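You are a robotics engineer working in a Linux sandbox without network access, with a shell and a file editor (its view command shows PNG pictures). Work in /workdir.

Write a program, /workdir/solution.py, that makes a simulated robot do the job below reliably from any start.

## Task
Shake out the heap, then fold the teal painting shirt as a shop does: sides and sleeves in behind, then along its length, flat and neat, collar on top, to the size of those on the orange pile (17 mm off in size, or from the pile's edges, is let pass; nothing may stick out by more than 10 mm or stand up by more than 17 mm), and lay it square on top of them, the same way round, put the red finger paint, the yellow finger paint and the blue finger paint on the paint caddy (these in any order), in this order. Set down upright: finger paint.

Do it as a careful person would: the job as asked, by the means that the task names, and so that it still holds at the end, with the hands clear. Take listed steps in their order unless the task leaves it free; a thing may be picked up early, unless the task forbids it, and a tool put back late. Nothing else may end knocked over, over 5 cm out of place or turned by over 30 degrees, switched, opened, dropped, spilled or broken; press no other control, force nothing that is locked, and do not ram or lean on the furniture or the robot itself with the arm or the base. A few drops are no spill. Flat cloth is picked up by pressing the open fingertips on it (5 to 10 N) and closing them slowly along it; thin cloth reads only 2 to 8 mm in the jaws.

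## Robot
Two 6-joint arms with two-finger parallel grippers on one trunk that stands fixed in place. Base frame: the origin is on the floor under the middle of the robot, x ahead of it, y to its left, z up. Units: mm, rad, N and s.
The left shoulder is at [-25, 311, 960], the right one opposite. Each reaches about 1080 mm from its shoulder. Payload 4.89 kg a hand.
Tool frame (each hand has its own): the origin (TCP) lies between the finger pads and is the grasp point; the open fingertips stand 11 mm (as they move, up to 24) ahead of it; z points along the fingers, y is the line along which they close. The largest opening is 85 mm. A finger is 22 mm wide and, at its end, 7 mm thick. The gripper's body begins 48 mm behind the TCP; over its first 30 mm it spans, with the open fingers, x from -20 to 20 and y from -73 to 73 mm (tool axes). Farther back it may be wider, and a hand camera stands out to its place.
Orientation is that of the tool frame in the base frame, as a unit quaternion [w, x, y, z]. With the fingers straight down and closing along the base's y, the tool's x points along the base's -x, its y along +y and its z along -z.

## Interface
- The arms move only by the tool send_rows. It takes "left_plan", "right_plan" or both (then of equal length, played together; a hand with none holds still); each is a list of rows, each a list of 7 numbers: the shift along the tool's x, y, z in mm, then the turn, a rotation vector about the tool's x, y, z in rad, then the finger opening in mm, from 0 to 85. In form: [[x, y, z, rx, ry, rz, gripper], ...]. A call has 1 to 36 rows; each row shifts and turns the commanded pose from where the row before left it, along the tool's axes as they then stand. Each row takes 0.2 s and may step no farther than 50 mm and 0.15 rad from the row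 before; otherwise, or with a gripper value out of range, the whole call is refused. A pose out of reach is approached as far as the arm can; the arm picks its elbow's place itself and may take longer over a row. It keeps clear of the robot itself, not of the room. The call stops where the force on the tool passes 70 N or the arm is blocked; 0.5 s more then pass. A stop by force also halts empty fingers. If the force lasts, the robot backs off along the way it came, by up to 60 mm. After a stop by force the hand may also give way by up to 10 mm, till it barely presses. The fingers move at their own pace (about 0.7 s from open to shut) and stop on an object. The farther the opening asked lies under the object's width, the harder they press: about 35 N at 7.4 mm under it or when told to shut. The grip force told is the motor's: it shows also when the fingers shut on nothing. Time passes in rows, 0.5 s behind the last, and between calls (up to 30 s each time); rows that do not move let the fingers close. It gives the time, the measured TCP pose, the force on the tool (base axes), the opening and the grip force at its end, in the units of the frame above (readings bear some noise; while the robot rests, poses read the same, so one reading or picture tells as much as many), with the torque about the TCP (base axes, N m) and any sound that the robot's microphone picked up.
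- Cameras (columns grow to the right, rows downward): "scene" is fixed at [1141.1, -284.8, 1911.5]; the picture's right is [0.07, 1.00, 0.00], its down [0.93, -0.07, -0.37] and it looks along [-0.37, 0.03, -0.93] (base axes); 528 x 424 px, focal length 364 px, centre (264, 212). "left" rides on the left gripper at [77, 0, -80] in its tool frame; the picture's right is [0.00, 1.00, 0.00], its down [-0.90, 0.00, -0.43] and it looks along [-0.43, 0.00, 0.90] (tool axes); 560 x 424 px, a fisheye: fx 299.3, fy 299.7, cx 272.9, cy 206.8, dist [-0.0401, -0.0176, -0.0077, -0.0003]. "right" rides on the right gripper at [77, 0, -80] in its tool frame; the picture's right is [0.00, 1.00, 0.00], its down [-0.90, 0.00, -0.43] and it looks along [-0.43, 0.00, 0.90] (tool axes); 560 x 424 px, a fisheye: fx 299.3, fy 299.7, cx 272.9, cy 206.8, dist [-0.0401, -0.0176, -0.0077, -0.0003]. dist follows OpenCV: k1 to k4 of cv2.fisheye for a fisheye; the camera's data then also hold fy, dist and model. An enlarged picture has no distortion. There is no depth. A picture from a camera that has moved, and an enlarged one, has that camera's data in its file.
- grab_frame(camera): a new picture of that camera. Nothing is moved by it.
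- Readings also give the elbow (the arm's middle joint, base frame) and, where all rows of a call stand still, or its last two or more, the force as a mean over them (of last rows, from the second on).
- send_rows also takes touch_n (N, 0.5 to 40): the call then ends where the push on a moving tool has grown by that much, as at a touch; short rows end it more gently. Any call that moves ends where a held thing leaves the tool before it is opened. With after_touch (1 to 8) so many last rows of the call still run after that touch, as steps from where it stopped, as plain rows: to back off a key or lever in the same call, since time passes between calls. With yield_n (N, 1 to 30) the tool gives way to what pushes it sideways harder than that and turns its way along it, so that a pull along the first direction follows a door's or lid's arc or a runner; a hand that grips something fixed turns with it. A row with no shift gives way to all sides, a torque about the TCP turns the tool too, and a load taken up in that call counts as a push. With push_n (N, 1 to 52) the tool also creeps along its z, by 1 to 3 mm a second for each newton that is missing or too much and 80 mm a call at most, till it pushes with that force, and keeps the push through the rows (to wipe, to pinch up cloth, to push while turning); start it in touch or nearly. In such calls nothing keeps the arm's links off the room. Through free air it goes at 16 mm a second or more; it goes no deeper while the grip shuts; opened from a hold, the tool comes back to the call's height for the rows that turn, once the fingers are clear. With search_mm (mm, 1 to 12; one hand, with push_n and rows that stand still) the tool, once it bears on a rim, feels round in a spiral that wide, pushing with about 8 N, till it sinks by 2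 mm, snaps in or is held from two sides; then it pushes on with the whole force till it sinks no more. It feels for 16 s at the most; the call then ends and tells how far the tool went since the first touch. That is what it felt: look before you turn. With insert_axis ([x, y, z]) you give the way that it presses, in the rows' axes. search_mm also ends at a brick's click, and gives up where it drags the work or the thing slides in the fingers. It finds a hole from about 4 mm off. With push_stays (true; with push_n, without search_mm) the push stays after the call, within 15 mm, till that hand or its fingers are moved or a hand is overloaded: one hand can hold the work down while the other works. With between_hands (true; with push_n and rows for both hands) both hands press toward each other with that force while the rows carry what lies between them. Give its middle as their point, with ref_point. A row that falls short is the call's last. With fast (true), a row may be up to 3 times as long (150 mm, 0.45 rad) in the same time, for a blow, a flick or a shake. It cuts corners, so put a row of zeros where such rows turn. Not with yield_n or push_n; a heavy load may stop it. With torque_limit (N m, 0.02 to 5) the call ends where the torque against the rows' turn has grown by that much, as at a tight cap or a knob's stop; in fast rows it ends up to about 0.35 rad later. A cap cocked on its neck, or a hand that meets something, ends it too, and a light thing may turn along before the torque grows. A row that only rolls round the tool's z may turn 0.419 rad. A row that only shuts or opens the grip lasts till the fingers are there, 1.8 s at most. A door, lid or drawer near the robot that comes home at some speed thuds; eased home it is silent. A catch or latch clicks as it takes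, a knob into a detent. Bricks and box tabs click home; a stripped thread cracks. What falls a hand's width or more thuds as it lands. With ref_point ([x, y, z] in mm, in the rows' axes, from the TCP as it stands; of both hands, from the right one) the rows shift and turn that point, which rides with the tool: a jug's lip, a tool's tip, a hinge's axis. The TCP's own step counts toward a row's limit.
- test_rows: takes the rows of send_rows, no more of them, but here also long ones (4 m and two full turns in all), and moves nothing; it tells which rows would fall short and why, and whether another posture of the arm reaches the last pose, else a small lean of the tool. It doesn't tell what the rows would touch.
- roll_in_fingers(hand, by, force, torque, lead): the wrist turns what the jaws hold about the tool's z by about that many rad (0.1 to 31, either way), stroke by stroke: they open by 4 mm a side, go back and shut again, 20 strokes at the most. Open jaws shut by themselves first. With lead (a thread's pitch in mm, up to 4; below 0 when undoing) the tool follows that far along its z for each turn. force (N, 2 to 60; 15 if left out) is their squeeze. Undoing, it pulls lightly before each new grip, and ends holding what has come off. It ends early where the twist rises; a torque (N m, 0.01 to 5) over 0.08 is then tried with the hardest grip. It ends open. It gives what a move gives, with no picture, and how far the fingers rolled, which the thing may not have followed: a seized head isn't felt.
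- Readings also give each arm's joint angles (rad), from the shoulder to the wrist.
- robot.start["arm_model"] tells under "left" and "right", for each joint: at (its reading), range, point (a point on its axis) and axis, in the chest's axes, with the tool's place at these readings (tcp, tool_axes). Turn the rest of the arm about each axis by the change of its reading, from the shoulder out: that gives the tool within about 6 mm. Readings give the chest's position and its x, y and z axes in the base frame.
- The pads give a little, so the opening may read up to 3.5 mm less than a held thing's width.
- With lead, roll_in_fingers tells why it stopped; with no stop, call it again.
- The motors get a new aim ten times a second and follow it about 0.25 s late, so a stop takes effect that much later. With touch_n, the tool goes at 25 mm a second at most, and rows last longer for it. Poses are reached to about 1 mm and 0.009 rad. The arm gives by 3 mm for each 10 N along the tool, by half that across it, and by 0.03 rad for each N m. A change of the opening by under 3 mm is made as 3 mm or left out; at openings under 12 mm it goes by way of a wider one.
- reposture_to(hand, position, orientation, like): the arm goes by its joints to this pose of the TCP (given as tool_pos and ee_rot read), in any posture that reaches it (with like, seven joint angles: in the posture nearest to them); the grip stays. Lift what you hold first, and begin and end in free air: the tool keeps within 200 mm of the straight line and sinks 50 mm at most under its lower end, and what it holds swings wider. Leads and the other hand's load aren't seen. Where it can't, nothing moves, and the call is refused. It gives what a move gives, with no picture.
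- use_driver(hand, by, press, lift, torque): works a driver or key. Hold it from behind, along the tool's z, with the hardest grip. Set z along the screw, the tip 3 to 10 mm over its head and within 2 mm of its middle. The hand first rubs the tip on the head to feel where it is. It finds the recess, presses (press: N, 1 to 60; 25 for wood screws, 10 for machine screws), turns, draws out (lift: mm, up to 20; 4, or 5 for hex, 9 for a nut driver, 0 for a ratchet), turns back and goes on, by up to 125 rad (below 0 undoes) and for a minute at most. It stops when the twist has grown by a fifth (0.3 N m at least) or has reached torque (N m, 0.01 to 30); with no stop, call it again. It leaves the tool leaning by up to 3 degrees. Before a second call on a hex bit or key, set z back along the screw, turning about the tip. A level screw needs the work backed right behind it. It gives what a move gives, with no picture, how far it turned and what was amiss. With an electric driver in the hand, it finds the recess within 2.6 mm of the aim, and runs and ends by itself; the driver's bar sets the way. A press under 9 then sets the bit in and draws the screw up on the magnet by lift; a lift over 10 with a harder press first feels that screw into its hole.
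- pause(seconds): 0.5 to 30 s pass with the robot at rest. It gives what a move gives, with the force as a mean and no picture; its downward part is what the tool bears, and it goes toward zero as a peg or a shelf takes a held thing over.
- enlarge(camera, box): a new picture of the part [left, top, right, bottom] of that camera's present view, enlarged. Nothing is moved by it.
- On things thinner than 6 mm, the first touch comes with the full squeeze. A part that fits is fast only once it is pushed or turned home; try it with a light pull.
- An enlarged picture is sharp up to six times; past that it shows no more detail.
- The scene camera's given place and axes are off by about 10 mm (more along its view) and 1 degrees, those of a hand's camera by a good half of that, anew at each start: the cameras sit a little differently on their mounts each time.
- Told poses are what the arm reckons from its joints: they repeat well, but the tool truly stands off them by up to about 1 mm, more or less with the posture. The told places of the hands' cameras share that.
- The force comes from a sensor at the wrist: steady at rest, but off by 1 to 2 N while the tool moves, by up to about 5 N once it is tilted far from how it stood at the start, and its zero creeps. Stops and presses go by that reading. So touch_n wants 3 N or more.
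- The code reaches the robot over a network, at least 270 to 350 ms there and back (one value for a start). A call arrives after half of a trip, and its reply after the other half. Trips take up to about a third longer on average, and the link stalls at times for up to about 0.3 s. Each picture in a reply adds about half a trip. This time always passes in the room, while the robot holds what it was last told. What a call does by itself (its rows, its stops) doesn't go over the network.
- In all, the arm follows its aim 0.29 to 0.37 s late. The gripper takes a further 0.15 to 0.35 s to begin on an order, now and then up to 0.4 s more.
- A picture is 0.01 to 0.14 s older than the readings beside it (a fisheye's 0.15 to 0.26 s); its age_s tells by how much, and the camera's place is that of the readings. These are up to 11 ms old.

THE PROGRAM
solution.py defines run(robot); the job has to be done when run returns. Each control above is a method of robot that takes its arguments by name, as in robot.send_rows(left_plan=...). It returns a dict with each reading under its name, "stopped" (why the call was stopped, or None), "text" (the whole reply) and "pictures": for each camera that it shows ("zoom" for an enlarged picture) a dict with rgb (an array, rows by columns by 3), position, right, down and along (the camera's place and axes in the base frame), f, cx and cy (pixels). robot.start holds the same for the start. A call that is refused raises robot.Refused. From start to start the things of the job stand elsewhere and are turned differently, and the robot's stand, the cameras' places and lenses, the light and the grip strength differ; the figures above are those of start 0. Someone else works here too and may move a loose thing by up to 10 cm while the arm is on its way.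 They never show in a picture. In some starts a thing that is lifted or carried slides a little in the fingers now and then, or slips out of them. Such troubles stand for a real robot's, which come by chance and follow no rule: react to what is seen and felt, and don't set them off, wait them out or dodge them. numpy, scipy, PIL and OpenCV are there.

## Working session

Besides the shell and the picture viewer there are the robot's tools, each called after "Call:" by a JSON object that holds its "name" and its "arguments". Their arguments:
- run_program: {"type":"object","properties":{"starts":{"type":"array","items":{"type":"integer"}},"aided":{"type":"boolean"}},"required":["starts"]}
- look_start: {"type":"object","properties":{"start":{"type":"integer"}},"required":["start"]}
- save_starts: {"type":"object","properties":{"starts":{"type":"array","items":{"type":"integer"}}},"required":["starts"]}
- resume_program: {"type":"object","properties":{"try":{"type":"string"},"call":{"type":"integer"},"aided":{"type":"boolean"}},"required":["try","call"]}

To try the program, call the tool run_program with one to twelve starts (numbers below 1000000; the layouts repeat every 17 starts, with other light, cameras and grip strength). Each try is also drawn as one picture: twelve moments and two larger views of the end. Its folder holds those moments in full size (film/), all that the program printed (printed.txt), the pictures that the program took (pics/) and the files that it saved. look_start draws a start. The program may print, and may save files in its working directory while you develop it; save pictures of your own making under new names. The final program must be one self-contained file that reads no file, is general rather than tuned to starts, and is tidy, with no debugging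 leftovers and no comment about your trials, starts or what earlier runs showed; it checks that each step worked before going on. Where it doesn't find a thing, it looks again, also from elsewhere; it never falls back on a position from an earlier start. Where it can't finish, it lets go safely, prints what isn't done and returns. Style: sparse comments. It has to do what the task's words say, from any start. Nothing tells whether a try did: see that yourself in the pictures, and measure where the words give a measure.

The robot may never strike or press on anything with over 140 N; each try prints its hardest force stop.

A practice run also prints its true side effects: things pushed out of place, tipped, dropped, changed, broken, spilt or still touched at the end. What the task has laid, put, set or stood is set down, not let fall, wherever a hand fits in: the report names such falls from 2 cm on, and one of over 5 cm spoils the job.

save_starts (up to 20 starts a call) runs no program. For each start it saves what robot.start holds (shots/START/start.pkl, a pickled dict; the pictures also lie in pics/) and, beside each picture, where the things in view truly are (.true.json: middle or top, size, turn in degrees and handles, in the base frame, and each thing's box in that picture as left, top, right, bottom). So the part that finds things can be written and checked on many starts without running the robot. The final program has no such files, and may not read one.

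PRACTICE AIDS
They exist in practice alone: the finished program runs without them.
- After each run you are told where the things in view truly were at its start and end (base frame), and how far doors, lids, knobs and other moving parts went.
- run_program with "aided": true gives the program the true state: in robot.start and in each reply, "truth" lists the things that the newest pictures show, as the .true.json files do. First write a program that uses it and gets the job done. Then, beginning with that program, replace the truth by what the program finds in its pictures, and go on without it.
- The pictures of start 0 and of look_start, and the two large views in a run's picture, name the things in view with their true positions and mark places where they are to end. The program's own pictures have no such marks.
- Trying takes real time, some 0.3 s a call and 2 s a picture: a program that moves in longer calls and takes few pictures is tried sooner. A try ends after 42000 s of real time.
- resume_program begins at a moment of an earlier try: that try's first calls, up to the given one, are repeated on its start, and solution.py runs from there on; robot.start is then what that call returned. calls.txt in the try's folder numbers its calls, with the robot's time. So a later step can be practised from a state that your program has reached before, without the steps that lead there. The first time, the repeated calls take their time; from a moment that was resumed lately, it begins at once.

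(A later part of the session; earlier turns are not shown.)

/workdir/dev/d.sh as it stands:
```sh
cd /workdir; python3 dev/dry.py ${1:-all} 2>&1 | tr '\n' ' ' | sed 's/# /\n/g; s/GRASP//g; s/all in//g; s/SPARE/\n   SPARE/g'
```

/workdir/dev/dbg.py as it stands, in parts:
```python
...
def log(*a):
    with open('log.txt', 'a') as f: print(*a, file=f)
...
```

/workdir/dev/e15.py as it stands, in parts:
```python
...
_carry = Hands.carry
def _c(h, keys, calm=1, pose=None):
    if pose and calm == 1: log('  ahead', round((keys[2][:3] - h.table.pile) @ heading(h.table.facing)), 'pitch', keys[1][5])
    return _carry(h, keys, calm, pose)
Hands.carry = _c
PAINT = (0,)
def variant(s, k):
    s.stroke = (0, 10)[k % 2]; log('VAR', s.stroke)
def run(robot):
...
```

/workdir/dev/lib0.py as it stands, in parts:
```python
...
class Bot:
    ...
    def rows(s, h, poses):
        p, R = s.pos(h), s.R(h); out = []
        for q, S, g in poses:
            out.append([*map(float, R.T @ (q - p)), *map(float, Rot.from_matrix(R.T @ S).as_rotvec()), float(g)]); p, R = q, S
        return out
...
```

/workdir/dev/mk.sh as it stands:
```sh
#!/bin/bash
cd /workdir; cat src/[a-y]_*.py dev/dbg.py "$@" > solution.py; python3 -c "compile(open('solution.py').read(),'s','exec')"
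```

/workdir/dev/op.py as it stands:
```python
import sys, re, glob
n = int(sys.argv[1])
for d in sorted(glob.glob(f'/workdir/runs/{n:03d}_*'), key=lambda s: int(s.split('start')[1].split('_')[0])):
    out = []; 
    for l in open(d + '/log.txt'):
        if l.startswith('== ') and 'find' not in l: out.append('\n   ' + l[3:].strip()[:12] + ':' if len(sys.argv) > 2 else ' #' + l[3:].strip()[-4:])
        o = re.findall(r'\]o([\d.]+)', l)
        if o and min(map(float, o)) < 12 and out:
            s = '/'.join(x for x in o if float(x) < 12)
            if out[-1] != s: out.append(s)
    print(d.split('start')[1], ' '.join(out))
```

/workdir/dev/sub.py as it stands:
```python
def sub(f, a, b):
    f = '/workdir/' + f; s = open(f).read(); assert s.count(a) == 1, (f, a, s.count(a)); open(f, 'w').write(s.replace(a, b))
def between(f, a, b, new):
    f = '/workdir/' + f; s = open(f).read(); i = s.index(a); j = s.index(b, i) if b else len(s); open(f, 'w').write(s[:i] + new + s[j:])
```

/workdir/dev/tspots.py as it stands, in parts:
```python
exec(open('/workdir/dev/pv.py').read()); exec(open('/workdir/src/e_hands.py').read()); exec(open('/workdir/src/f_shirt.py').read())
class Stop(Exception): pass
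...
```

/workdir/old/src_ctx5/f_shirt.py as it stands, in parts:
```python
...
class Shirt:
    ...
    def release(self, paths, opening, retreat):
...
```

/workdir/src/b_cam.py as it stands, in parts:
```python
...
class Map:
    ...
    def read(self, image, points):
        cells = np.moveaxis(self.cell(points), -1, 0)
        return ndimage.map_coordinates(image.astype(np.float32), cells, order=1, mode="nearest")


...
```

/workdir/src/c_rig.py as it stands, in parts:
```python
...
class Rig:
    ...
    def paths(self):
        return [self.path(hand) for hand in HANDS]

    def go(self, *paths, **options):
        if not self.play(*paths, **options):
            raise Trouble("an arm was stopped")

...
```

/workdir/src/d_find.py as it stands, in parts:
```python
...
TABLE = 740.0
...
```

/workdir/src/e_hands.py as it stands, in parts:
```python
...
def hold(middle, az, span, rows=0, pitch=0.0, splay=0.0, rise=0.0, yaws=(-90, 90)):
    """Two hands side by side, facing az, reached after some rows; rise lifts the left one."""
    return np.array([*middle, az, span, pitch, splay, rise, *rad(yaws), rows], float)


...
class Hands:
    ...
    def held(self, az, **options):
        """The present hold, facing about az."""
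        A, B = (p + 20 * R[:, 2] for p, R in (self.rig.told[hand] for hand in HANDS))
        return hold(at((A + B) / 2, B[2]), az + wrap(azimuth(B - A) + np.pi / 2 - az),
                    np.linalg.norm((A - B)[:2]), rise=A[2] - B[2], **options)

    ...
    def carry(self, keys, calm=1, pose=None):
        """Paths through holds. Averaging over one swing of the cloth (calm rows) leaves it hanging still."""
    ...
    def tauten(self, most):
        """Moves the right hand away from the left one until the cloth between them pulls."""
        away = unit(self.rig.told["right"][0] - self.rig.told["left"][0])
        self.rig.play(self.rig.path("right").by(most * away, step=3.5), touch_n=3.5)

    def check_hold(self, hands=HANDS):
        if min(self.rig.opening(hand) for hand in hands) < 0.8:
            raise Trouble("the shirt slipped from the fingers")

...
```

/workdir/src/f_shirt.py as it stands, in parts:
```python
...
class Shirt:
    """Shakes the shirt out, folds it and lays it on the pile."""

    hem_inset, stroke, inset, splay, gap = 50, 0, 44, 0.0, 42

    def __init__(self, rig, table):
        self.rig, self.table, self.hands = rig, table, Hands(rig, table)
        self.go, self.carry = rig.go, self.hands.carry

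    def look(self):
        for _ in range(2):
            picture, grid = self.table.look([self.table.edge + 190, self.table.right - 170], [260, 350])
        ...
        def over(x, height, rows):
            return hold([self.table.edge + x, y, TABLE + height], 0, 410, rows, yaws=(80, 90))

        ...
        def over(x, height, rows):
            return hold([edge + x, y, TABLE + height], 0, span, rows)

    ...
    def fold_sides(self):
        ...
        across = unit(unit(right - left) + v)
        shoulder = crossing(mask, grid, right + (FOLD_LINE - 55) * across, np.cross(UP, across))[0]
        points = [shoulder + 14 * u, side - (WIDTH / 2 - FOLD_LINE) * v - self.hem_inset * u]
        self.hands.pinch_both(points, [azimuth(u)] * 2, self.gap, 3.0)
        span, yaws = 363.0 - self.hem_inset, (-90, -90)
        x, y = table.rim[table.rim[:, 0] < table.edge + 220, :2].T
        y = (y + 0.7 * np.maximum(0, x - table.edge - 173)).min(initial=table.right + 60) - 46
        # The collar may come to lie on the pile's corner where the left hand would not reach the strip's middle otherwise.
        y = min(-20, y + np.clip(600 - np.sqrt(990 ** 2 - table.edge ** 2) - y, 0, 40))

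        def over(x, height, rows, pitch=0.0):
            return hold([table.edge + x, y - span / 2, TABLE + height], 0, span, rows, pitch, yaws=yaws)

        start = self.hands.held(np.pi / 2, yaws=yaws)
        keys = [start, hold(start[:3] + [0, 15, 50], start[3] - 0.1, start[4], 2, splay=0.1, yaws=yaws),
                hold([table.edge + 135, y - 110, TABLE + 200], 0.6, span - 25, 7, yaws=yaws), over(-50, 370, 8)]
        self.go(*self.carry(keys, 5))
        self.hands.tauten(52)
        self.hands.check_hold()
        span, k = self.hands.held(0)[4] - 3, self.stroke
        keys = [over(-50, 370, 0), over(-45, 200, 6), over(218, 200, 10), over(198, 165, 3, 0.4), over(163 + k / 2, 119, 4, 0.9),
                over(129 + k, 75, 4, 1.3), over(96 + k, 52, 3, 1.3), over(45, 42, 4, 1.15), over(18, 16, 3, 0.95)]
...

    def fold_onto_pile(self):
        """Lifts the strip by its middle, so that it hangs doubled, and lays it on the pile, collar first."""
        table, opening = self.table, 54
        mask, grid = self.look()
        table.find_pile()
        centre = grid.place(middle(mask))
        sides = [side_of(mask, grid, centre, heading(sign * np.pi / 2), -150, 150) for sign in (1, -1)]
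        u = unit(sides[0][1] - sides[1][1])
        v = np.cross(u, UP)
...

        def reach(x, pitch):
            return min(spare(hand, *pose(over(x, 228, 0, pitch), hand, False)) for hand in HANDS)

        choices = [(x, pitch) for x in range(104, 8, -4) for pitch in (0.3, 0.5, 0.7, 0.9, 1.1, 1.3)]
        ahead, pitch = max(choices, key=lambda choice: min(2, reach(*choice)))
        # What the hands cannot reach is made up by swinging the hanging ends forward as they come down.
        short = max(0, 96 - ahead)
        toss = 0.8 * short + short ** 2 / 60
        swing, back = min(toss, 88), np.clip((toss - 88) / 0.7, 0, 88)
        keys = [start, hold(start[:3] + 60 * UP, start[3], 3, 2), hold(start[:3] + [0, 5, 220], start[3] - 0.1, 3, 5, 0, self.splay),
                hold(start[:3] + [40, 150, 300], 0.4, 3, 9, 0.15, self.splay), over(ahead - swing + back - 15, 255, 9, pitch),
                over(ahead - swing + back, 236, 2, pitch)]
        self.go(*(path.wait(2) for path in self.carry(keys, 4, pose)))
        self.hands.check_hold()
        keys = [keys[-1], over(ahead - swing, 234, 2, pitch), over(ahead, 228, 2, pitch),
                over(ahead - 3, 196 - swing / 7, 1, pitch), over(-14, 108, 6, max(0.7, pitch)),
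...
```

```bash
cd /workdir; python3 dev/an.py 30 - 1.0; python3 dev/ta.py 30 | cut -d' ' -f1,6-; python3 dev/op.py 30 | sed 's/#rvey.*#pile//' | tr '\n' ';'; grep -H "TROUBLE\|SPARE\|SHORT\|ahead" runs/030_*/log.txt | sed 's/runs.030_start//; s/.log.txt//' | cut -c1-90 | tr '\n' ';'
```

```text
187 0 | w [174,171,167] h0h1t2t3n [54,104,67,148,66] top 775 | x -108..118 226x204 90/-80 100/-91 110/-94 tips 52 n 26 top 820 med 808
188 0 | w [176,175,179] h0h1t2t3n [58,133,44,146,88] top 769 | x -113..110 223x213 87/-89 97/-100 100/-111 tips 33 n -3 top 819 med 810
189 0 | w [188,184,188] h0h1t2t3n [60,156,68,136,86] top 773 | x -115..112 227x225 94/-99 105/-105 110/-112 tips -28 n 17 top 815 med 807
190 10 | w [169,174,188] h0h1t2t3n [61,150,40,142,76] top 785 | x -111..127 238x212 84/-83 93/-93 104/-105 tips 31 n 11 top 820 med 808
191 0 | w [179,175,182] h0h1t2t3n [44,149,37,141,97] top 766 | x -112..112 224x197 93/-82 95/-87 105/-90 tips 22 n -5 top 818 med 809
192 10 | w [164,175,181] h0h1t2t3n [46,140,38,148,69] top 769 | x -110..109 219x197 87/-88 100/-92 101/-94 tips -4 n 18 top 826 med 810
193 10 | w [181,176,167] h0h1t2t3n [49,113,50,149,69] top 776 | x -107..126 233x214 95/-84 97/-92 108/-104 tips 39 n 18 top 828 med 806
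194 10 | w [173,167,165] h0h1t2t3n [46,105,29,135,92] top 773 | x -115..114 229x195 78/-82 95/-89 102/-91 tips 75 n 5 top 822 med 810
196 10 | w [174,177,181] h0h1t2t3n [44,134,47,153,75] top 770 | x -111..113 224x211 85/-86 88/-104 98/-112 tips 28 n 4 top 820 med 807
198 10 | w [177,176,177] h0h1t2t3n [40,122,53,148,70] top 773 | x -111..111 222x215 86/-92 98/-96 110/-105 tips 39 n 26 top 823 med 811
203 10 | w [178,170,161] h0h1t2t3n [69,93,42,150,93] top 780 | x -112..109 221x194 87/-81 88/-95 77/-105 tips 74 n -24 top 828 med 816
220 10 | w [181,179,185] h0h1t2t3n [61,143,52,150,83] top 772 | x -110..115 225x210 92/-80 95/-99 96/-112 tips 54 n -5 top 826 med 810
187 pinch 3.1/3.8 lift 3.1/3.8 span 312->332 stop F3 o3.8 end 2.8/3.5 hem0 [-38 -24 -55]
188 pinch 4.0/4.4 lift 4.0/4.4 span 314->367      F2 o4.4 end 3.6/4.0 hem0 [-32  -9 -63]
189 pinch 3.6/3.6 lift 3.6/3.6 span 312->363 stop F2 o3.6 end 3.6/3.6 hem0 [-31 -48 -54]
190 pinch 3.2/4.1 lift 3.2/3.6 span 316->349 stop F3 o3.6 end 3.2/3.6 hem0 [-35 -12 -63]
191 pinch 5.1/4.3 lift 4.3/4.3 span 313->362 stop F4 o4.3 end 4.1/4.3 hem0 [-32 -36 -56]
192 pinch 3.5/6.4 lift 3.2/4.8 span 315->366 stop F3 o4.8 end 3.2/4.0 hem0 [-32 -16 -68]
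193 pinch 3.8/3.5 lift 3.5/3.5 span 312->331 stop F3 o3.5 end 3.2/3.2 hem0 [-35 -10 -54]
194 pinch 3.7/4.8 lift 3.7/4.4 span 313->365      F0 o4.4 end 3.2/3.9 hem0 [-38  -5 -54]
196 pinch 3.3/5.0 lift 3.3/5.0 span 313->364      F4 o5.0 end 2.6/4.3 hem0 [-33 -16 -62]
198 pinch 3.7/3.3 lift 3.3/3.3 span 314->329 stop F5 o3.3 end 3.3/3.3 hem0 [-38 -10 -58]
203 pinch 4.0/3.1 lift 3.6/3.1 span 313->335 stop F2 o3.1 end 3.6/3.1 hem0 [-38 -31 -67]
220 pinch 3.5/3.5 lift 3.2/3.5 span 312->336 stop F3 o3.5 end 3.2/3.5 hem0 [-40 -25 -63]
187   5.9/5.6 5.2/5.2  #pick  #down  #addy  #pick  #down  #addy  #pick  #down  #addy;188   7.2/7.2 6.1/5.1;189   6.8/4.3 4.3 4.0 5.2/4.0;190   6.0/6.4 4.8/5.6;191   7.3/8.4 5.7/6.8;192   6.4/7.2 4.5/6.7;193   6.7/6.7 6.1/6.4;194   7.6/8.1 6.4/6.4;196   5.9/6.3 5.3/5.0;198   6.3/6.3 5.2/5.2;203   6.3/6.3 4.8/4.8;220   6.0/5.2 4.8/4.5;187:  ahead 104 pitch 0.5;188:   SPARE gap fold_onto_pile -4 7 / 32 [692, -193, 962] [783, -200, 964];188:  ahead 68 pitch 1.1;189:  ahead 100 pitch 1.3;190:   SPARE gap fold_sides -4 4 / 21 [700, -312, 831] [932, -366, 832];190:  ahead 104 pitch 1.1;191:  ahead 68 pitch 1.1;192:   SPARE gap fold_sides -9 4 / 21 [640, -373, 830] [895, -421, 831];192:  ahead 104 pitch 0.5;193:  ahead 104 pitch 0.5;194:   SPARE gap fold_onto_pile -17 6 / 32 [695, -199, 936] [779, -206, 936];194:  ahead 68 pitch 1.1;196:   SPARE gap fold_sides -7 4 / 21 [639, -352, 831] [892, -409, 832];196:  ahead 104 pitch 0.9;198:  ahead 104 pitch 0.5;203:   SPARE gap fold_onto_pile -18 6 / 32 [690, -205, 937] [778, -213, 938];203:  ahead 40 pitch 1.1;220:   SPARE gap fold_onto_pile -11 7 / 32 [694, -207, 964] [788, -214, 964];220:  ahead 28 pitch 1.1;
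```

View /workdir/pics/st.png

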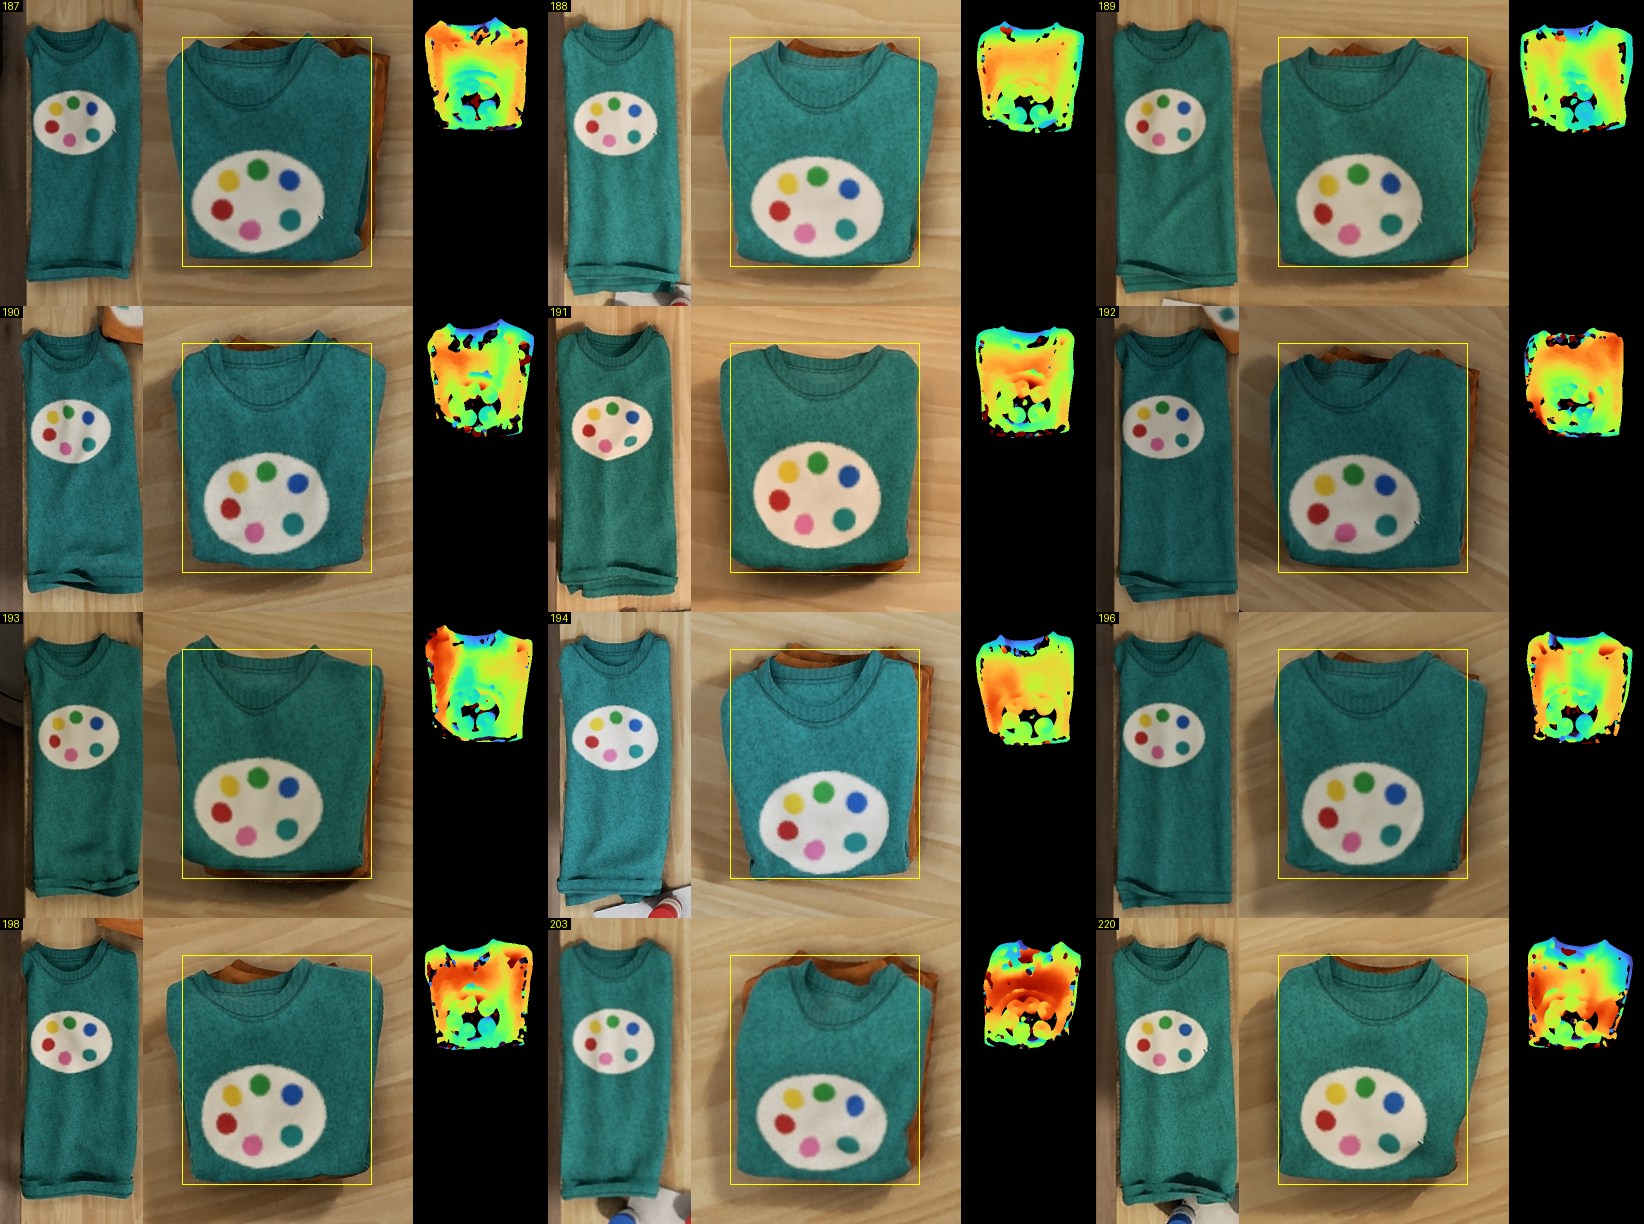

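```bash
cd /workdir; cat > dev/nk.py <<'EOF'
import sys, re, glob, numpy as np
for n in sys.argv[1].split(','):
  for d in sorted(glob.glob(f'/workdir/runs/{int(n):03d}_*'), key=lambda s: int(s.split('start')[1].split('_')[0])):
    L0 = open(d + '/log.txt').read()
    if '== fold_onto' not in L0: continue
    edge = float(re.search(r'edge ([\d.]+)', L0)[1]); L = L0.split('== fold_sides')[1].split('== fold_onto')[0]; rows = []
    for l in L.split('\n'):
        h = {a: np.array(eval(p)) for a, p, f, o in re.findall(r'\|([lr])(\[.*?\])F(\[.*?\])o([\d.]+)', l)}
        T = re.search(r' T((\[[-\d,]*\]){5})', l)
        if T: rows.append((h, np.array(eval(T.group(1).replace('][', '],[')))))
    m = re.search(r"'left', (\[.*?\]), 'az', (\S+), 'tilt', (\d+)", L); P = np.array(eval(m[1]))
    i = [k for k, r in enumerate(rows) if r[1][4][2] > 950]
    print(d.split('start')[1], m[2], m[3], 'neck-P', (rows[0][1][4] - P)[:2], 'shut', (rows[i[0] - 1][1][4] - P)[:2], 'hang', 1110 - rows[i[-1]][1][[4, 3, 2], 2], 'laid x', (rows[i[-1] + 1][1][:, 0] - edge).astype(int), 'free', (rows[-1][1][:, 0] - edge).astype(int))
EOF
python3 dev/nk.py 29,30
```

```text
171 1 10 neck-P [-20  89] shut [-23  79] hang [ 83 137 301] laid x [ 95 114  70 154 108] free [ 89 110  69 151 103]
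173 -8 45 neck-P [-21  86] shut [-25  75] hang [ 81 139 314] laid x [ 76 131  32 143 100] free [ 70 125  29 138  91]
175 -16 45 neck-P [-30  79] shut [-30  79] hang [ 85 138 308] laid x [ 46 147  58 160 107] free [ 41 143  54 154  95]
176 -20 40 neck-P [-22  90] shut [-25  79] hang [ 88 137 315] laid x [ 68 160  63 155 108] free [ 65 159  59 150  99]
177 0 10 neck-P [-24  89] shut [-25  76] hang [ 80 134 312] laid x [ 85  96  55 160 105] free [ 73  87  49 154  98]
179 -17 50 neck-P [-28  79] shut [-28  79] hang [ 64 142 300] laid x [ 66 159  69 164  91] free [ 57 154  65 159  84]
181 -18 45 neck-P [-31  83] shut [-31  83] hang [ 73 137 298] laid x [ 67 120  74 157 101] free [ 37 115  71 151  97]
182 -19 40 neck-P [-24  92] shut [-27  85] hang [ 71 145 305] laid x [ 66 123  50 152  97] free [ 59 116  44 147  90]
183 -3 15 neck-P [-29  95] shut [-29  84] hang [ 91 124 317] laid x [ 73 127  46 148 114] free [ 72 119  41 143 108]
184 2 35 neck-P [-23  89] shut [-23  76] hang [ 75 151 312] laid x [ 65 125  60 177  97] free [ 61 117  55 171  92]
186 2 15 neck-P [-27  89] shut [-28  77] hang [ 74 140 309] laid x [ 55 120  52 162  99] free [ 53 117  49 159  97]
187 -16 45 neck-P [-22  84] shut [-26  68] hang [ 54 142 282] laid x [ 65 117  75 160  82] free [ 61 111  74 155  73]
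188 1 10 neck-P [-23  84] shut [-25  68] hang [ 69 135 303] laid x [ 67 142  51 153  98] free [ 59 134  45 147  89]
189 2 0 neck-P [-20  83] shut [-23  64] hang [ 70 123 298] laid x [ 59 151  66 134  93] free [ 55 151  63 131  81]
190 -11 45 neck-P [-25  83] shut [-29  69] hang [ 63 142 298] laid x [ 70 156  50 150  87] free [ 64 153  43 145  79]
191 -2 0 neck-P [-33  83] shut [-34  74] hang [ 89 127 308] laid x [ 61 157  48 151 110] free [ 47 152  40 144 100]
192 -23 45 neck-P [-19  87] shut [-30  69] hang [ 67 145 292] laid x [ 70 161  57 167  90] free [ 62 156  54 164  85]
193 -18 40 neck-P [-24  87] shut [-29  69] hang [ 58 138 300] laid x [ 57 124  58 158  80] free [ 53 117  54 153  73]
194 3 15 neck-P [-15  87] shut [-18  71] hang [ 77 136 317] laid x [ 66 119  38 146 101] free [ 51 110  34 140  97]
196 -20 45 neck-P [-29  89] shut [-33  74] hang [ 74 145 301] laid x [ 62 155  62 168  94] free [ 55 145  58 164  86]
198 -23 45 neck-P [-25  88] shut [-29  75] hang [ 62 140 291] laid x [ 67 138  67 163  86] free [ 50 132  63 158  80]
203 0 10 neck-P [-25  90] shut [-26  72] hang [ 77 132 303] laid x [ 74 101  50 158 103] free [ 72  96  45 153  96]
220 0 10 neck-P [-20  82] shut [-23  67] hang [ 71 136 303] laid x [ 66 142  55 157  93] free [ 60 142  51 149  82]
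```

```bash
cd /workdir; python3 - <<'EOF'
exec(open('/workdir/dev/sub.py').read())
f='src/f_shirt.py'
sub(f,"y = min(-20, y + np.clip(600 - np.sqrt(990 ** 2 - table.edge ** 2) - y, 0, 40))","y += np.clip(600 - np.sqrt(990 ** 2 - table.edge ** 2) - y, 0, 40)")
sub(f,"hem_inset, stroke, inset, splay, gap = 50, 0, 44, 0.0, 42","hem_inset, stroke, inset, splay, gap, keep = 50, 25, 44, 0.0, 42, 0.8")
between(f,"        start = self.hands.held(np.pi / 2, yaws=yaws)","    def fold_onto_pile","""        # The left hand keeps its lean, or it would twist the shoulder.
        lean = self.keep * np.arcsin(self.rig.told["left"][1][:, 2] @ u)

        def pose(key, hand):
            return self.hands.pose(key + lean * (hand == "left") * (np.arange(len(key)) == 6), hand)

        start = self.hands.held(np.pi / 2, yaws=yaws)
        keys = [start, hold(start[:3] + [0, 15, 50], start[3] - 0.1, start[4], 2, splay=0.1, yaws=yaws),
                hold([table.edge + 135, y - 110, TABLE + 200], 0.6, span - 25, 7, yaws=yaws), over(-50, 370, 8)]
        self.go(*self.carry(keys, 5, pose))
        self.hands.tauten(52)
        self.hands.check_hold()
        span, k = self.hands.held(0)[4] - 3, self.stroke
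        keys = [over(-50, 370, 0), over(-45, 200, 6), over(218 - k, 200, 10), over(198 - k, 165, 3, 0.4), over(168 - 0.7 * k, 119, 4, 0.9),
                over(139 - 0.4 * k, 75, 4, 1.3), over(106 - 0.2 * k, 52, 3, 1.3), over(45, 42, 4, 1.15), over(18, 16, 3, 0.95)]
        self.hands.release(self.carry(keys, 1, pose), 14, [-20, 0, 20])

""")
sub(f,"short ** 2 / 60","short ** 2 / 45")
sub('dev/e15.py',"s.stroke = (0, 10)[k % 2]; log('VAR', s.stroke)","s.stroke, s.keep = (20, 35)[k % 2], 0.8; log('VAR', s.stroke, s.keep)")
sub('dev/e15.py',"if pose and calm == 1:","if TAG[0] == 'fold_onto_pile' and calm == 1:")
sub('dev/e15.py',"    return _carry(h, keys, calm, pose)","""    paths = _carry(h, keys, calm, pose)
    if TAG[0] == 'fold_sides' and calm == 1: log('  GRASP raised', [round(r[0][2] + 20 * r[1][2, 2] - q[0][2] - 20 * q[1][2, 2]) for r, q in zip(paths[0].rows, paths[1].rows)][-18::3])
    return paths""")
EOF
dev/mk.sh dev/e15.py; dev/d.sh
```

```text
0 t 244     raised [0, 0, 0, 0, 0, 0]  tilts [25, 25]   ahead 104 pitch 0.5  blue [ 30. 180.]  red [ 20. 180.]  yellow [20.  0.] 
1 t 170     raised [0, 0, 0, 0, 0, 0]  tilts [25, 25]   ahead 60 pitch 1.1 
2 t 169     raised [0, 0, 0, 0, 0, 0]  tilts [25, 25]   ahead 100 pitch 1.1 
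3 t 168     
   SPARE gap fold_sides -16 4 / 21 [694, -319, 829] [928, -373, 832]    raised [0, 0, 0, 0, 0, 0]  tilts [35, 20]   ahead 104 pitch 1.1 
4 t 170     raised [0, 0, 0, 0, 0, 0]  tilts [25, 25]   ahead 92 pitch 1.1 
5 t 168     raised [0, 0, 0, 1, 0, 0]  tilts [40, 20]   ahead 104 pitch 0.3 
6 t 167     raised [0, 0, 0, 0, 0, 0]  tilts [35, 20]   ahead 104 pitch 0.5 
7 t 169     raised [0, 0, 0, 0, 0, 0]  tilts [25, 25]   ahead 60 pitch 1.1 
8 t 169     raised [0, 0, 0, 0, 0, 0]  tilts [25, 25]   ahead 104 pitch 0.5 
9 t 169     raised [0, 0, 0, 0, 0, 0]  tilts [25, 25]   ahead 104 pitch 0.7 
10 t 166     raised [0, 0, 0, 0, 0, 0]  tilts [25, 25]   ahead 104 pitch 0.7 
11 t 168     raised [0, 0, 0, 0, 0, 0]  tilts [30, 20]   ahead 104 pitch 0.5 
12 t 168     raised [0, 0, 0, 0, 0, 0]  tilts [30, 20]   ahead 104 pitch 0.5 
13 t 170     raised [0, 0, 0, 0, 0, 0]  tilts [25, 25]   ahead 64 pitch 1.1 
14 t 169     raised [0, 0, 0, 0, 0, 0]  tilts [25, 25]   ahead 104 pitch 0.5 
15 t 166     raised [0, 0, 0, 0, 0, 0]  tilts [25, 25]   ahead 104 pitch 1.1 
16 t 169     raised [0, 0, 0, 0, 0, 0]  tilts [25, 25]    
   SPARE gap fold_onto_pile -1 9 / 32 [705, -23, 999] [786, -48, 1000]   ahead 40 pitch 1.1 
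```

```bash
cd /workdir; python3 - <<'EOF'
exec(open('/workdir/dev/sub.py').read())
sub('src/f_shirt.py',"hold(start[:3] + [0, 15, 50], start[3] - 0.1, start[4], 2, splay=0.1, yaws=yaws)","hold(start[:3] + [0, 10, 50], start[3] - 0.22, start[4], 2, splay=0.15, yaws=yaws)")
sub('dev/e15.py',"    if TAG[0] == 'fold_sides' and calm == 1: log","    if 0: log")
EOF
dev/mk.sh dev/e15.py; dev/d.sh | grep -B1 SPARE
```

```text
3 t 168     
   SPARE gap fold_sides -7 4 / 21 [697, -311, 829] [926, -386, 832]  tilts [35, 20]   ahead 104 pitch 1.1 
--
16 t 169   tilts [25, 25]    
   SPARE gap fold_onto_pile -1 9 / 32 [705, -23, 999] [786, -48, 1000]   ahead 40 pitch 1.1 
```

```bash
cd /workdir; sed -i 's/^PAINT = (0,)/PAINT = (8,)/' dev/e15.py; dev/mk.sh dev/e15.py
```

```text
(no output)
```

Call:
{"name": "run_program", "arguments": {"starts": [204,205,207,209,210,211,212,213,215,216,217,237], "aided": true}}

```text
start 204: the program ran to its end; ended at 147 s after 59 calls; force stops 0; side effects: paint shirt is still touched; picture: runs/031_start204/film.png
truly, at the start (base frame, mm): teal painting shirt middle [737.0, 237.0, 772.0], its own corners (two of the hem, then the upper outer ends) [[652.0, 223.0, 742.0], [729.0, 241.0, 741.0], [783.0, 137.0, 741.0], [681.0, 311.0, 741.0]], the middle of its top edge [826.0, 207.0, 742.0], 21% lying open; finger paint middle [767.0, -667.0, 772.0], turned -73.0 degrees; paint caddy middle [957.0, -681.0, 761.0], turned 20.0 degrees; finger paint middle [787.0, -749.0, 772.0], turned -73.0 degrees; finger paint middle [666.0, -760.0, 769.0], turned -111.0 degrees
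truly, at the end (base frame, mm): teal painting shirt middle [732.0, -328.0, 772.0], its own corners (two of the hem, then the upper outer ends) [[707.0, -516.0, 761.0], [726.0, -552.0, 742.0], [626.0, -231.0, 754.0], [731.0, -219.0, 745.0]], the middle of its top edge [749.0, -136.0, 765.0], 32% lying open; finger paint middle [767.0, -667.0, 772.0], turned -73.0 degrees; paint caddy middle [957.0, -681.0, 761.0], turned 20.0 degrees; finger paint middle [787.0, -749.0, 772.0], turned -73.0 degrees; finger paint middle [666.0, -760.0, 769.0], turned -111.0 degrees; folded painting shirt middle [891.0, -37.0, 771.0], turned -90.0 degrees; folded painting shirt middle [902.0, -45.0, 750.0], turned -92.0 degrees; paint board middle [817.0, -695.0, 743.0], turned -73.0 degrees

start 205: the program ran to its end; ended at 220 s after 78 calls; force stops 0; side effects: none; picture: runs/031_start205/film.png
truly, at the start (base frame, mm): teal painting shirt middle [866.0, 495.0, 772.0], its own corners (two of the hem, then the upper outer ends) [[781.0, 479.0, 742.0], [858.0, 499.0, 741.0], [914.0, 396.0, 741.0], [809.0, 568.0, 741.0]], the middle of its top edge [956.0, 467.0, 742.0], 20% lying open; finger paint middle [833.0, -443.0, 772.0], turned -97.0 degrees; paint caddy middle [1002.0, -512.0, 761.0], turned -17.0 degrees; finger paint middle [825.0, -535.0, 772.0], turned -80.0 degrees; finger paint middle [757.0, -474.0, 772.0], turned -97.0 degrees
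truly, at the end (base frame, mm): teal painting shirt middle [924.0, 198.0, 797.0], its own corners (two of the hem, then the upper outer ends) [[1002.0, 271.0, 796.0], [1014.0, 151.0, 798.0], [960.0, 223.0, 796.0], [987.0, 171.0, 810.0]], the middle of its top edge [1027.0, 181.0, 784.0], 27% lying open; finger paint middle [833.0, -443.0, 772.0], turned -97.0 degrees; paint caddy middle [1002.0, -512.0, 761.0], turned -17.0 degrees; finger paint middle [825.0, -535.0, 772.0], turned -80.0 degrees; finger paint middle [757.0, -474.0, 772.0], turned -97.0 degrees; folded painting shirt middle [926.0, 199.0, 771.0], turned -89.0 degrees; folded painting shirt middle [936.0, 191.0, 750.0], turned -92.0 degrees; paint board middle [868.0, -489.0, 743.0], turned -97.0 degrees

start 207: the program ran to its end; ended at 149 s after 59 calls; force stops 0; side effects: paint shirt is still touched; picture: runs/031_start207/film.png
truly, at the start (base frame, mm): teal painting shirt middle [861.0, 192.0, 772.0], its own corners (two of the hem, then the upper outer ends) [[777.0, 173.0, 742.0], [853.0, 195.0, 741.0], [914.0, 95.0, 741.0], [801.0, 263.0, 741.0]], the middle of its top edge [952.0, 168.0, 742.0], 20% lying open; finger paint middle [779.0, -731.0, 772.0], turned -67.0 degrees; paint caddy middle [933.0, -715.0, 761.0], turned 94.0 degrees; finger paint middle [807.0, -811.0, 772.0], turned -67.0 degrees; finger paint middle [726.0, -816.0, 772.0], turned 31.0 degrees
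truly, at the end (base frame, mm): teal painting shirt middle [780.0, -364.0, 770.0], its own corners (two of the hem, then the upper outer ends) [[741.0, -547.0, 768.0], [776.0, -589.0, 742.0], [677.0, -266.0, 754.0], [794.0, -256.0, 744.0]], the middle of its top edge [789.0, -171.0, 760.0], 31% lying open; finger paint middle [779.0, -731.0, 772.0], turned -67.0 degrees; paint caddy middle [933.0, -715.0, 761.0], turned 94.0 degrees; finger paint middle [807.0, -811.0, 772.0], turned -67.0 degrees; finger paint middle [726.0, -816.0, 772.0], turned 31.0 degrees; folded painting shirt middle [901.0, -95.0, 771.0], turned -97.0 degrees; folded painting shirt middle [910.0, -111.0, 750.0], turned -100.0 degrees; paint board middle [833.0, -754.0, 743.0], turned -67.0 degrees

start 209: the program ran to its end; ended at 146 s after 59 calls; force stops 0; side effects: paint shirt is still touched; picture: runs/031_start209/film.png
truly, at the start (base frame, mm): teal painting shirt middle [789.0, 138.0, 772.0], its own corners (two of the hem, then the upper outer ends) [[702.0, 131.0, 742.0], [781.0, 143.0, 741.0], [828.0, 35.0, 741.0], [738.0, 217.0, 741.0]], the middle of its top edge [876.0, 103.0, 742.0], 21% lying open; finger paint middle [776.0, -796.0, 772.0], turned -80.0 degrees; paint caddy middle [929.0, -868.0, 761.0], turned -69.0 degrees; finger paint middle [773.0, -866.0, 772.0], turned -163.0 degrees; finger paint middle [595.0, -793.0, 759.0], turned 88.0 degrees
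truly, at the end (base frame, mm): teal painting shirt middle [742.0, -419.0, 771.0], its own corners (two of the hem, then the upper outer ends) [[704.0, -605.0, 765.0], [725.0, -642.0, 742.0], [639.0, -320.0, 754.0], [728.0, -309.0, 745.0]], the middle of its top edge [747.0, -226.0, 763.0], 31% lying open; finger paint middle [776.0, -796.0, 772.0], turned -80.0 degrees; paint caddy middle [929.0, -868.0, 761.0], turned -69.0 degrees; finger paint middle [773.0, -866.0, 772.0], turned -163.0 degrees; finger paint middle [595.0, -793.0, 759.0], turned 88.0 degrees; folded painting shirt middle [833.0, -130.0, 771.0], turned -61.0 degrees; folded painting shirt middle [846.0, -135.0, 750.0], turned -64.0 degrees; paint board middle [796.0, -838.0, 743.0], turned -97.0 degrees

start 210: the program ran to its end; ended at 156 s after 59 calls; force stops 0; side effects: paint shirt is still touched; picture: runs/031_start210/film.png
truly, at the start (base frame, mm): teal painting shirt middle [748.0, 143.0, 772.0], its own corners (two of the hem, then the upper outer ends) [[663.0, 130.0, 742.0], [740.0, 147.0, 741.0], [793.0, 42.0, 741.0], [694.0, 218.0, 741.0]], the middle of its top edge [837.0, 112.0, 742.0], 20% lying open; finger paint middle [736.0, -816.0, 772.0], turned -80.0 degrees; paint caddy middle [917.0, -851.0, 761.0], turned 50.0 degrees; finger paint middle [746.0, -899.0, 772.0], turned -80.0 degrees; finger paint middle [643.0, -857.0, 772.0], turned -31.0 degrees
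truly, at the end (base frame, mm): teal painting shirt middle [748.0, -368.0, 772.0], its own corners (two of the hem, then the upper outer ends) [[698.0, -532.0, 764.0], [722.0, -524.0, 746.0], [651.0, -252.0, 744.0], [736.0, -267.0, 746.0]], the middle of its top edge [773.0, -176.0, 773.0], 32% lying open; finger paint middle [736.0, -816.0, 772.0], turned -80.0 degrees; paint caddy middle [917.0, -851.0, 761.0], turned 50.0 degrees; finger paint middle [746.0, -899.0, 772.0], turned -80.0 degrees; finger paint middle [643.0, -857.0, 772.0], turned -31.0 degrees; folded painting shirt middle [897.0, -111.0, 771.0], turned -79.0 degrees; folded painting shirt middle [911.0, -110.0, 750.0], turned -81.0 degrees; paint board middle [783.0, -850.0, 743.0], turned -80.0 degrees

start 211: the program ran to its end; ended at 208 s after 79 calls; force stops 0; side effects: none; picture: runs/031_start211/film.png
truly, at the start (base frame, mm): teal painting shirt middle [791.0, 491.0, 772.0], its own corners (two of the hem, then the upper outer ends) [[707.0, 469.0, 742.0], [783.0, 494.0, 741.0], [847.0, 396.0, 741.0], [728.0, 560.0, 741.0]], the middle of its top edge [883.0, 470.0, 742.0], 20% lying open; finger paint middle [820.0, -420.0, 772.0], turned 118.0 degrees; paint caddy middle [992.0, -460.0, 761.0], turned -66.0 degrees; finger paint middle [828.0, -525.0, 772.0], turned 102.0 degrees; finger paint middle [718.0, -490.0, 772.0], turned 100.0 degrees; folded painting shirt middle [901.0, 204.0, 771.0], turned -76.0 degrees; folded painting shirt middle [915.0, 205.0, 750.0], turned -79.0 degrees
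truly, at the end (base frame, mm): teal painting shirt middle [895.0, 201.0, 797.0], its own corners (two of the hem, then the upper outer ends) [[959.0, 261.0, 795.0], [975.0, 216.0, 792.0], [925.0, 248.0, 792.0], [949.0, 178.0, 814.0]], the middle of its top edge [994.0, 217.0, 783.0], 26% lying open; finger paint middle [820.0, -420.0, 772.0], turned 118.0 degrees; paint caddy middle [992.0, -460.0, 761.0], turned -66.0 degrees; finger paint middle [828.0, -525.0, 772.0], turned 102.0 degrees; finger paint middle [718.0, -490.0, 772.0], turned 100.0 degrees; folded painting shirt middle [902.0, 204.0, 771.0], turned -76.0 degrees; folded painting shirt middle [915.0, 205.0, 750.0], turned -79.0 degrees; paint board middle [861.0, -464.0, 743.0], turned -75.0 degrees

start 212: the program ran to its end; ended at 151 s after 59 calls; force stops 0; side effects: paint shirt is still touched; picture: runs/031_start212/film.png
truly, at the start (base frame, mm): teal painting shirt middle [802.0, 238.0, 772.0], its own corners (two of the hem, then the upper outer ends) [[716.0, 232.0, 742.0], [794.0, 243.0, 741.0], [839.0, 135.0, 741.0], [753.0, 318.0, 741.0]], the middle of its top edge [888.0, 201.0, 742.0], 21% lying open; finger paint middle [736.0, -733.0, 772.0], turned -7.0 degrees; paint caddy middle [873.0, -754.0, 761.0], turned -126.0 degrees; finger paint middle [725.0, -792.0, 772.0], turned -92.0 degrees; finger paint middle [649.0, -728.0, 772.0], turned 156.0 degrees; folded painting shirt middle [872.0, -14.0, 771.0], turned -101.0 degrees; folded painting shirt middle [880.0, -27.0, 750.0], turned -104.0 degrees
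truly, at the end (base frame, mm): teal painting shirt middle [732.0, -310.0, 770.0], its own corners (two of the hem, then the upper outer ends) [[694.0, -507.0, 767.0], [720.0, -525.0, 742.0], [629.0, -211.0, 753.0], [723.0, -202.0, 745.0]], the middle of its top edge [726.0, -118.0, 754.0], 33% lying open; finger paint middle [736.0, -733.0, 772.0], turned -7.0 degrees; paint caddy middle [873.0, -754.0, 761.0], turned -126.0 degrees; finger paint middle [725.0, -792.0, 772.0], turned -92.0 degrees; finger paint middle [649.0, -728.0, 772.0], turned 156.0 degrees; folded painting shirt middle [868.0, -12.0, 771.0], turned -103.0 degrees; folded painting shirt middle [877.0, -25.0, 750.0], turned -105.0 degrees; paint board middle [771.0, -752.0, 743.0], turned -92.0 degrees

start 213: the program ran to its end; ended at 151 s after 59 calls; force stops 0; side effects: paint shirt is still touched; picture: runs/031_start213/film.png
truly, at the start (base frame, mm): teal painting shirt middle [815.0, 247.0, 772.0], its own corners (two of the hem, then the upper outer ends) [[731.0, 228.0, 742.0], [807.0, 250.0, 741.0], [868.0, 149.0, 741.0], [755.0, 318.0, 741.0]], the middle of its top edge [906.0, 222.0, 742.0], 20% lying open; finger paint middle [768.0, -658.0, 772.0], turned -9.0 degrees; paint caddy middle [871.0, -707.0, 761.0], turned -87.0 degrees; finger paint middle [748.0, -755.0, 772.0], turned -87.0 degrees; finger paint middle [679.0, -714.0, 772.0], turned -87.0 degrees; paint board middle [791.0, -711.0, 743.0], turned -87.0 degrees
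truly, at the end (base frame, mm): teal painting shirt middle [734.0, -303.0, 771.0], its own corners (two of the hem, then the upper outer ends) [[703.0, -475.0, 766.0], [732.0, -516.0, 742.0], [636.0, -202.0, 757.0], [736.0, -197.0, 746.0]], the middle of its top edge [746.0, -118.0, 764.0], 30% lying open; finger paint middle [768.0, -658.0, 772.0], turned -9.0 degrees; paint caddy middle [871.0, -707.0, 761.0], turned -87.0 degrees; finger paint middle [748.0, -755.0, 772.0], turned -87.0 degrees; finger paint middle [679.0, -714.0, 772.0], turned -87.0 degrees; folded painting shirt middle [915.0, -22.0, 771.0], turned -111.0 degrees; folded painting shirt middle [921.0, -30.0, 750.0], turned -113.0 degrees; paint board middle [791.0, -711.0, 743.0], turned -87.0 degrees

start 215: the program ran to its end; ended at 167 s after 67 calls; force stops 0; side effects: paint shirt is still touched; picture: runs/031_start215/film.png
truly, at the start (base frame, mm): teal painting shirt middle [817.0, 239.0, 772.0], its own corners (two of the hem, then the upper outer ends) [[734.0, 215.0, 742.0], [808.0, 242.0, 741.0], [875.0, 145.0, 741.0], [752.0, 306.0, 741.0]], the middle of its top edge [909.0, 220.0, 742.0], 20% lying open; finger paint middle [752.0, -688.0, 772.0], turned -82.0 degrees; paint caddy middle [954.0, -719.0, 761.0], turned -12.0 degrees; finger paint middle [780.0, -766.0, 772.0], turned 47.0 degrees; finger paint middle [606.0, -757.0, 760.0], turned -91.0 degrees
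truly, at the end (base frame, mm): teal painting shirt middle [737.0, -350.0, 770.0], its own corners (two of the hem, then the upper outer ends) [[704.0, -536.0, 761.0], [729.0, -550.0, 741.0], [636.0, -246.0, 752.0], [719.0, -244.0, 745.0]], the middle of its top edge [733.0, -161.0, 764.0], 31% lying open; finger paint middle [752.0, -688.0, 772.0], turned -82.0 degrees; paint caddy middle [954.0, -719.0, 761.0], turned -12.0 degrees; finger paint middle [780.0, -766.0, 772.0], turned 47.0 degrees; finger paint middle [606.0, -757.0, 760.0], turned -91.0 degrees; folded painting shirt middle [837.0, -50.0, 771.0], turned -105.0 degrees; folded painting shirt middle [844.0, -62.0, 750.0], turned -107.0 degrees; paint board middle [798.0, -724.0, 743.0], turned -82.0 degrees

start 216: the program ran to its end; ended at 156 s after 59 calls; force stops 0; side effects: paint shirt is still touched; picture: runs/031_start216/film.png
truly, at the start (base frame, mm): teal painting shirt middle [799.0, 245.0, 772.0], its own corners (two of the hem, then the upper outer ends) [[714.0, 229.0, 742.0], [791.0, 249.0, 741.0], [847.0, 146.0, 741.0], [742.0, 318.0, 741.0]], the middle of its top edge [889.0, 217.0, 742.0], 21% lying open; finger paint middle [727.0, -703.0, 772.0], turned -71.0 degrees; paint caddy middle [907.0, -658.0, 761.0], turned -124.0 degrees; finger paint middle [742.0, -774.0, 772.0], turned 54.0 degrees; finger paint middle [672.0, -764.0, 772.0], turned -71.0 degrees; folded painting shirt middle [866.0, -46.0, 771.0], turned -85.0 degrees; folded painting shirt middle [880.0, -50.0, 750.0], turned -88.0 degrees; paint board middle [778.0, -729.0, 743.0], turned -71.0 degrees
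truly, at the end (base frame, mm): teal painting shirt middle [748.0, -358.0, 772.0], its own corners (two of the hem, then the upper outer ends) [[705.0, -541.0, 770.0], [746.0, -573.0, 742.0], [643.0, -261.0, 752.0], [754.0, -248.0, 745.0]], the middle of its top edge [768.0, -174.0, 761.0], 33% lying open; finger paint middle [727.0, -703.0, 772.0], turned -71.0 degrees; paint caddy middle [907.0, -658.0, 761.0], turned -124.0 degrees; finger paint middle [742.0, -774.0, 772.0], turned 54.0 degrees; finger paint middle [672.0, -764.0, 772.0], turned -71.0 degrees; folded painting shirt middle [863.0, -45.0, 771.0], turned -86.0 degrees; folded painting shirt middle [878.0, -49.0, 750.0], turned -88.0 degrees; paint board middle [778.0, -729.0, 743.0], turned -71.0 degrees

start 217: the program ran to its end; ended at 212 s after 77 calls; force stops 0; side effects: none; picture: runs/031_start217/film.png
truly, at the start (base frame, mm): teal painting shirt middle [854.0, 490.0, 772.0], its own corners (two of the hem, then the upper outer ends) [[768.0, 479.0, 742.0], [846.0, 494.0, 741.0], [897.0, 388.0, 741.0], [801.0, 566.0, 741.0]], the middle of its top edge [942.0, 457.0, 742.0], 20% lying open; finger paint middle [808.0, -417.0, 772.0], turned -67.0 degrees; paint caddy middle [1007.0, -501.0, 759.0], turned 119.0 degrees; finger paint middle [836.0, -497.0, 772.0], turned -67.0 degrees; finger paint middle [758.0, -482.0, 772.0], turned -67.0 degrees
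truly, at the end (base frame, mm): teal painting shirt middle [878.0, 230.0, 797.0], its own corners (two of the hem, then the upper outer ends) [[946.0, 286.0, 798.0], [969.0, 225.0, 797.0], [920.0, 273.0, 800.0], [936.0, 190.0, 802.0]], the middle of its top edge [982.0, 231.0, 787.0], 26% lying open; finger paint middle [808.0, -417.0, 772.0], turned -67.0 degrees; paint caddy middle [1007.0, -501.0, 759.0], turned 119.0 degrees; finger paint middle [836.0, -497.0, 772.0], turned -67.0 degrees; finger paint middle [758.0, -482.0, 772.0], turned -67.0 degrees; folded painting shirt middle [883.0, 233.0, 771.0], turned -85.0 degrees; folded painting shirt middle [897.0, 229.0, 750.0], turned -87.0 degrees; paint board middle [861.0, -441.0, 743.0], turned -67.0 degrees

start 237: the program ran to its end; ended at 206 s after 76 calls; force stops 0; side effects: none; picture: runs/031_start237/film.png
truly, at the start (base frame, mm): teal painting shirt middle [788.0, 496.0, 772.0], its own corners (two of the hem, then the upper outer ends) [[703.0, 483.0, 742.0], [780.0, 500.0, 741.0], [833.0, 395.0, 741.0], [733.0, 571.0, 741.0]], the middle of its top edge [877.0, 465.0, 742.0], 20% lying open; finger paint middle [869.0, -434.0, 772.0], turned -81.0 degrees; paint caddy middle [958.0, -512.0, 761.0], turned -107.0 degrees; finger paint middle [826.0, -516.0, 772.0], turned -107.0 degrees; finger paint middle [751.0, -435.0, 772.0], turned -127.0 degrees; paint board middle [881.0, -489.0, 743.0], turned -107.0 degrees
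truly, at the end (base frame, mm): teal painting shirt middle [928.0, 229.0, 799.0], its own corners (two of the hem, then the upper outer ends) [[1016.0, 268.0, 783.0], [992.0, 174.0, 786.0], [982.0, 235.0, 802.0], [983.0, 199.0, 802.0]], the middle of its top edge [1025.0, 197.0, 784.0], 27% lying open; finger paint middle [869.0, -434.0, 772.0], turned -81.0 degrees; paint caddy middle [958.0, -512.0, 761.0], turned -107.0 degrees; finger paint middle [826.0, -516.0, 772.0], turned -107.0 degrees; finger paint middle [751.0, -435.0, 772.0], turned -127.0 degrees; folded painting shirt middle [946.0, 218.0, 771.0], turned -106.0 degrees; folded painting shirt middle [952.0, 207.0, 750.0], turned -109.0 degrees; paint board middle [881.0, -489.0, 743.0], turned -107.0 degrees
```

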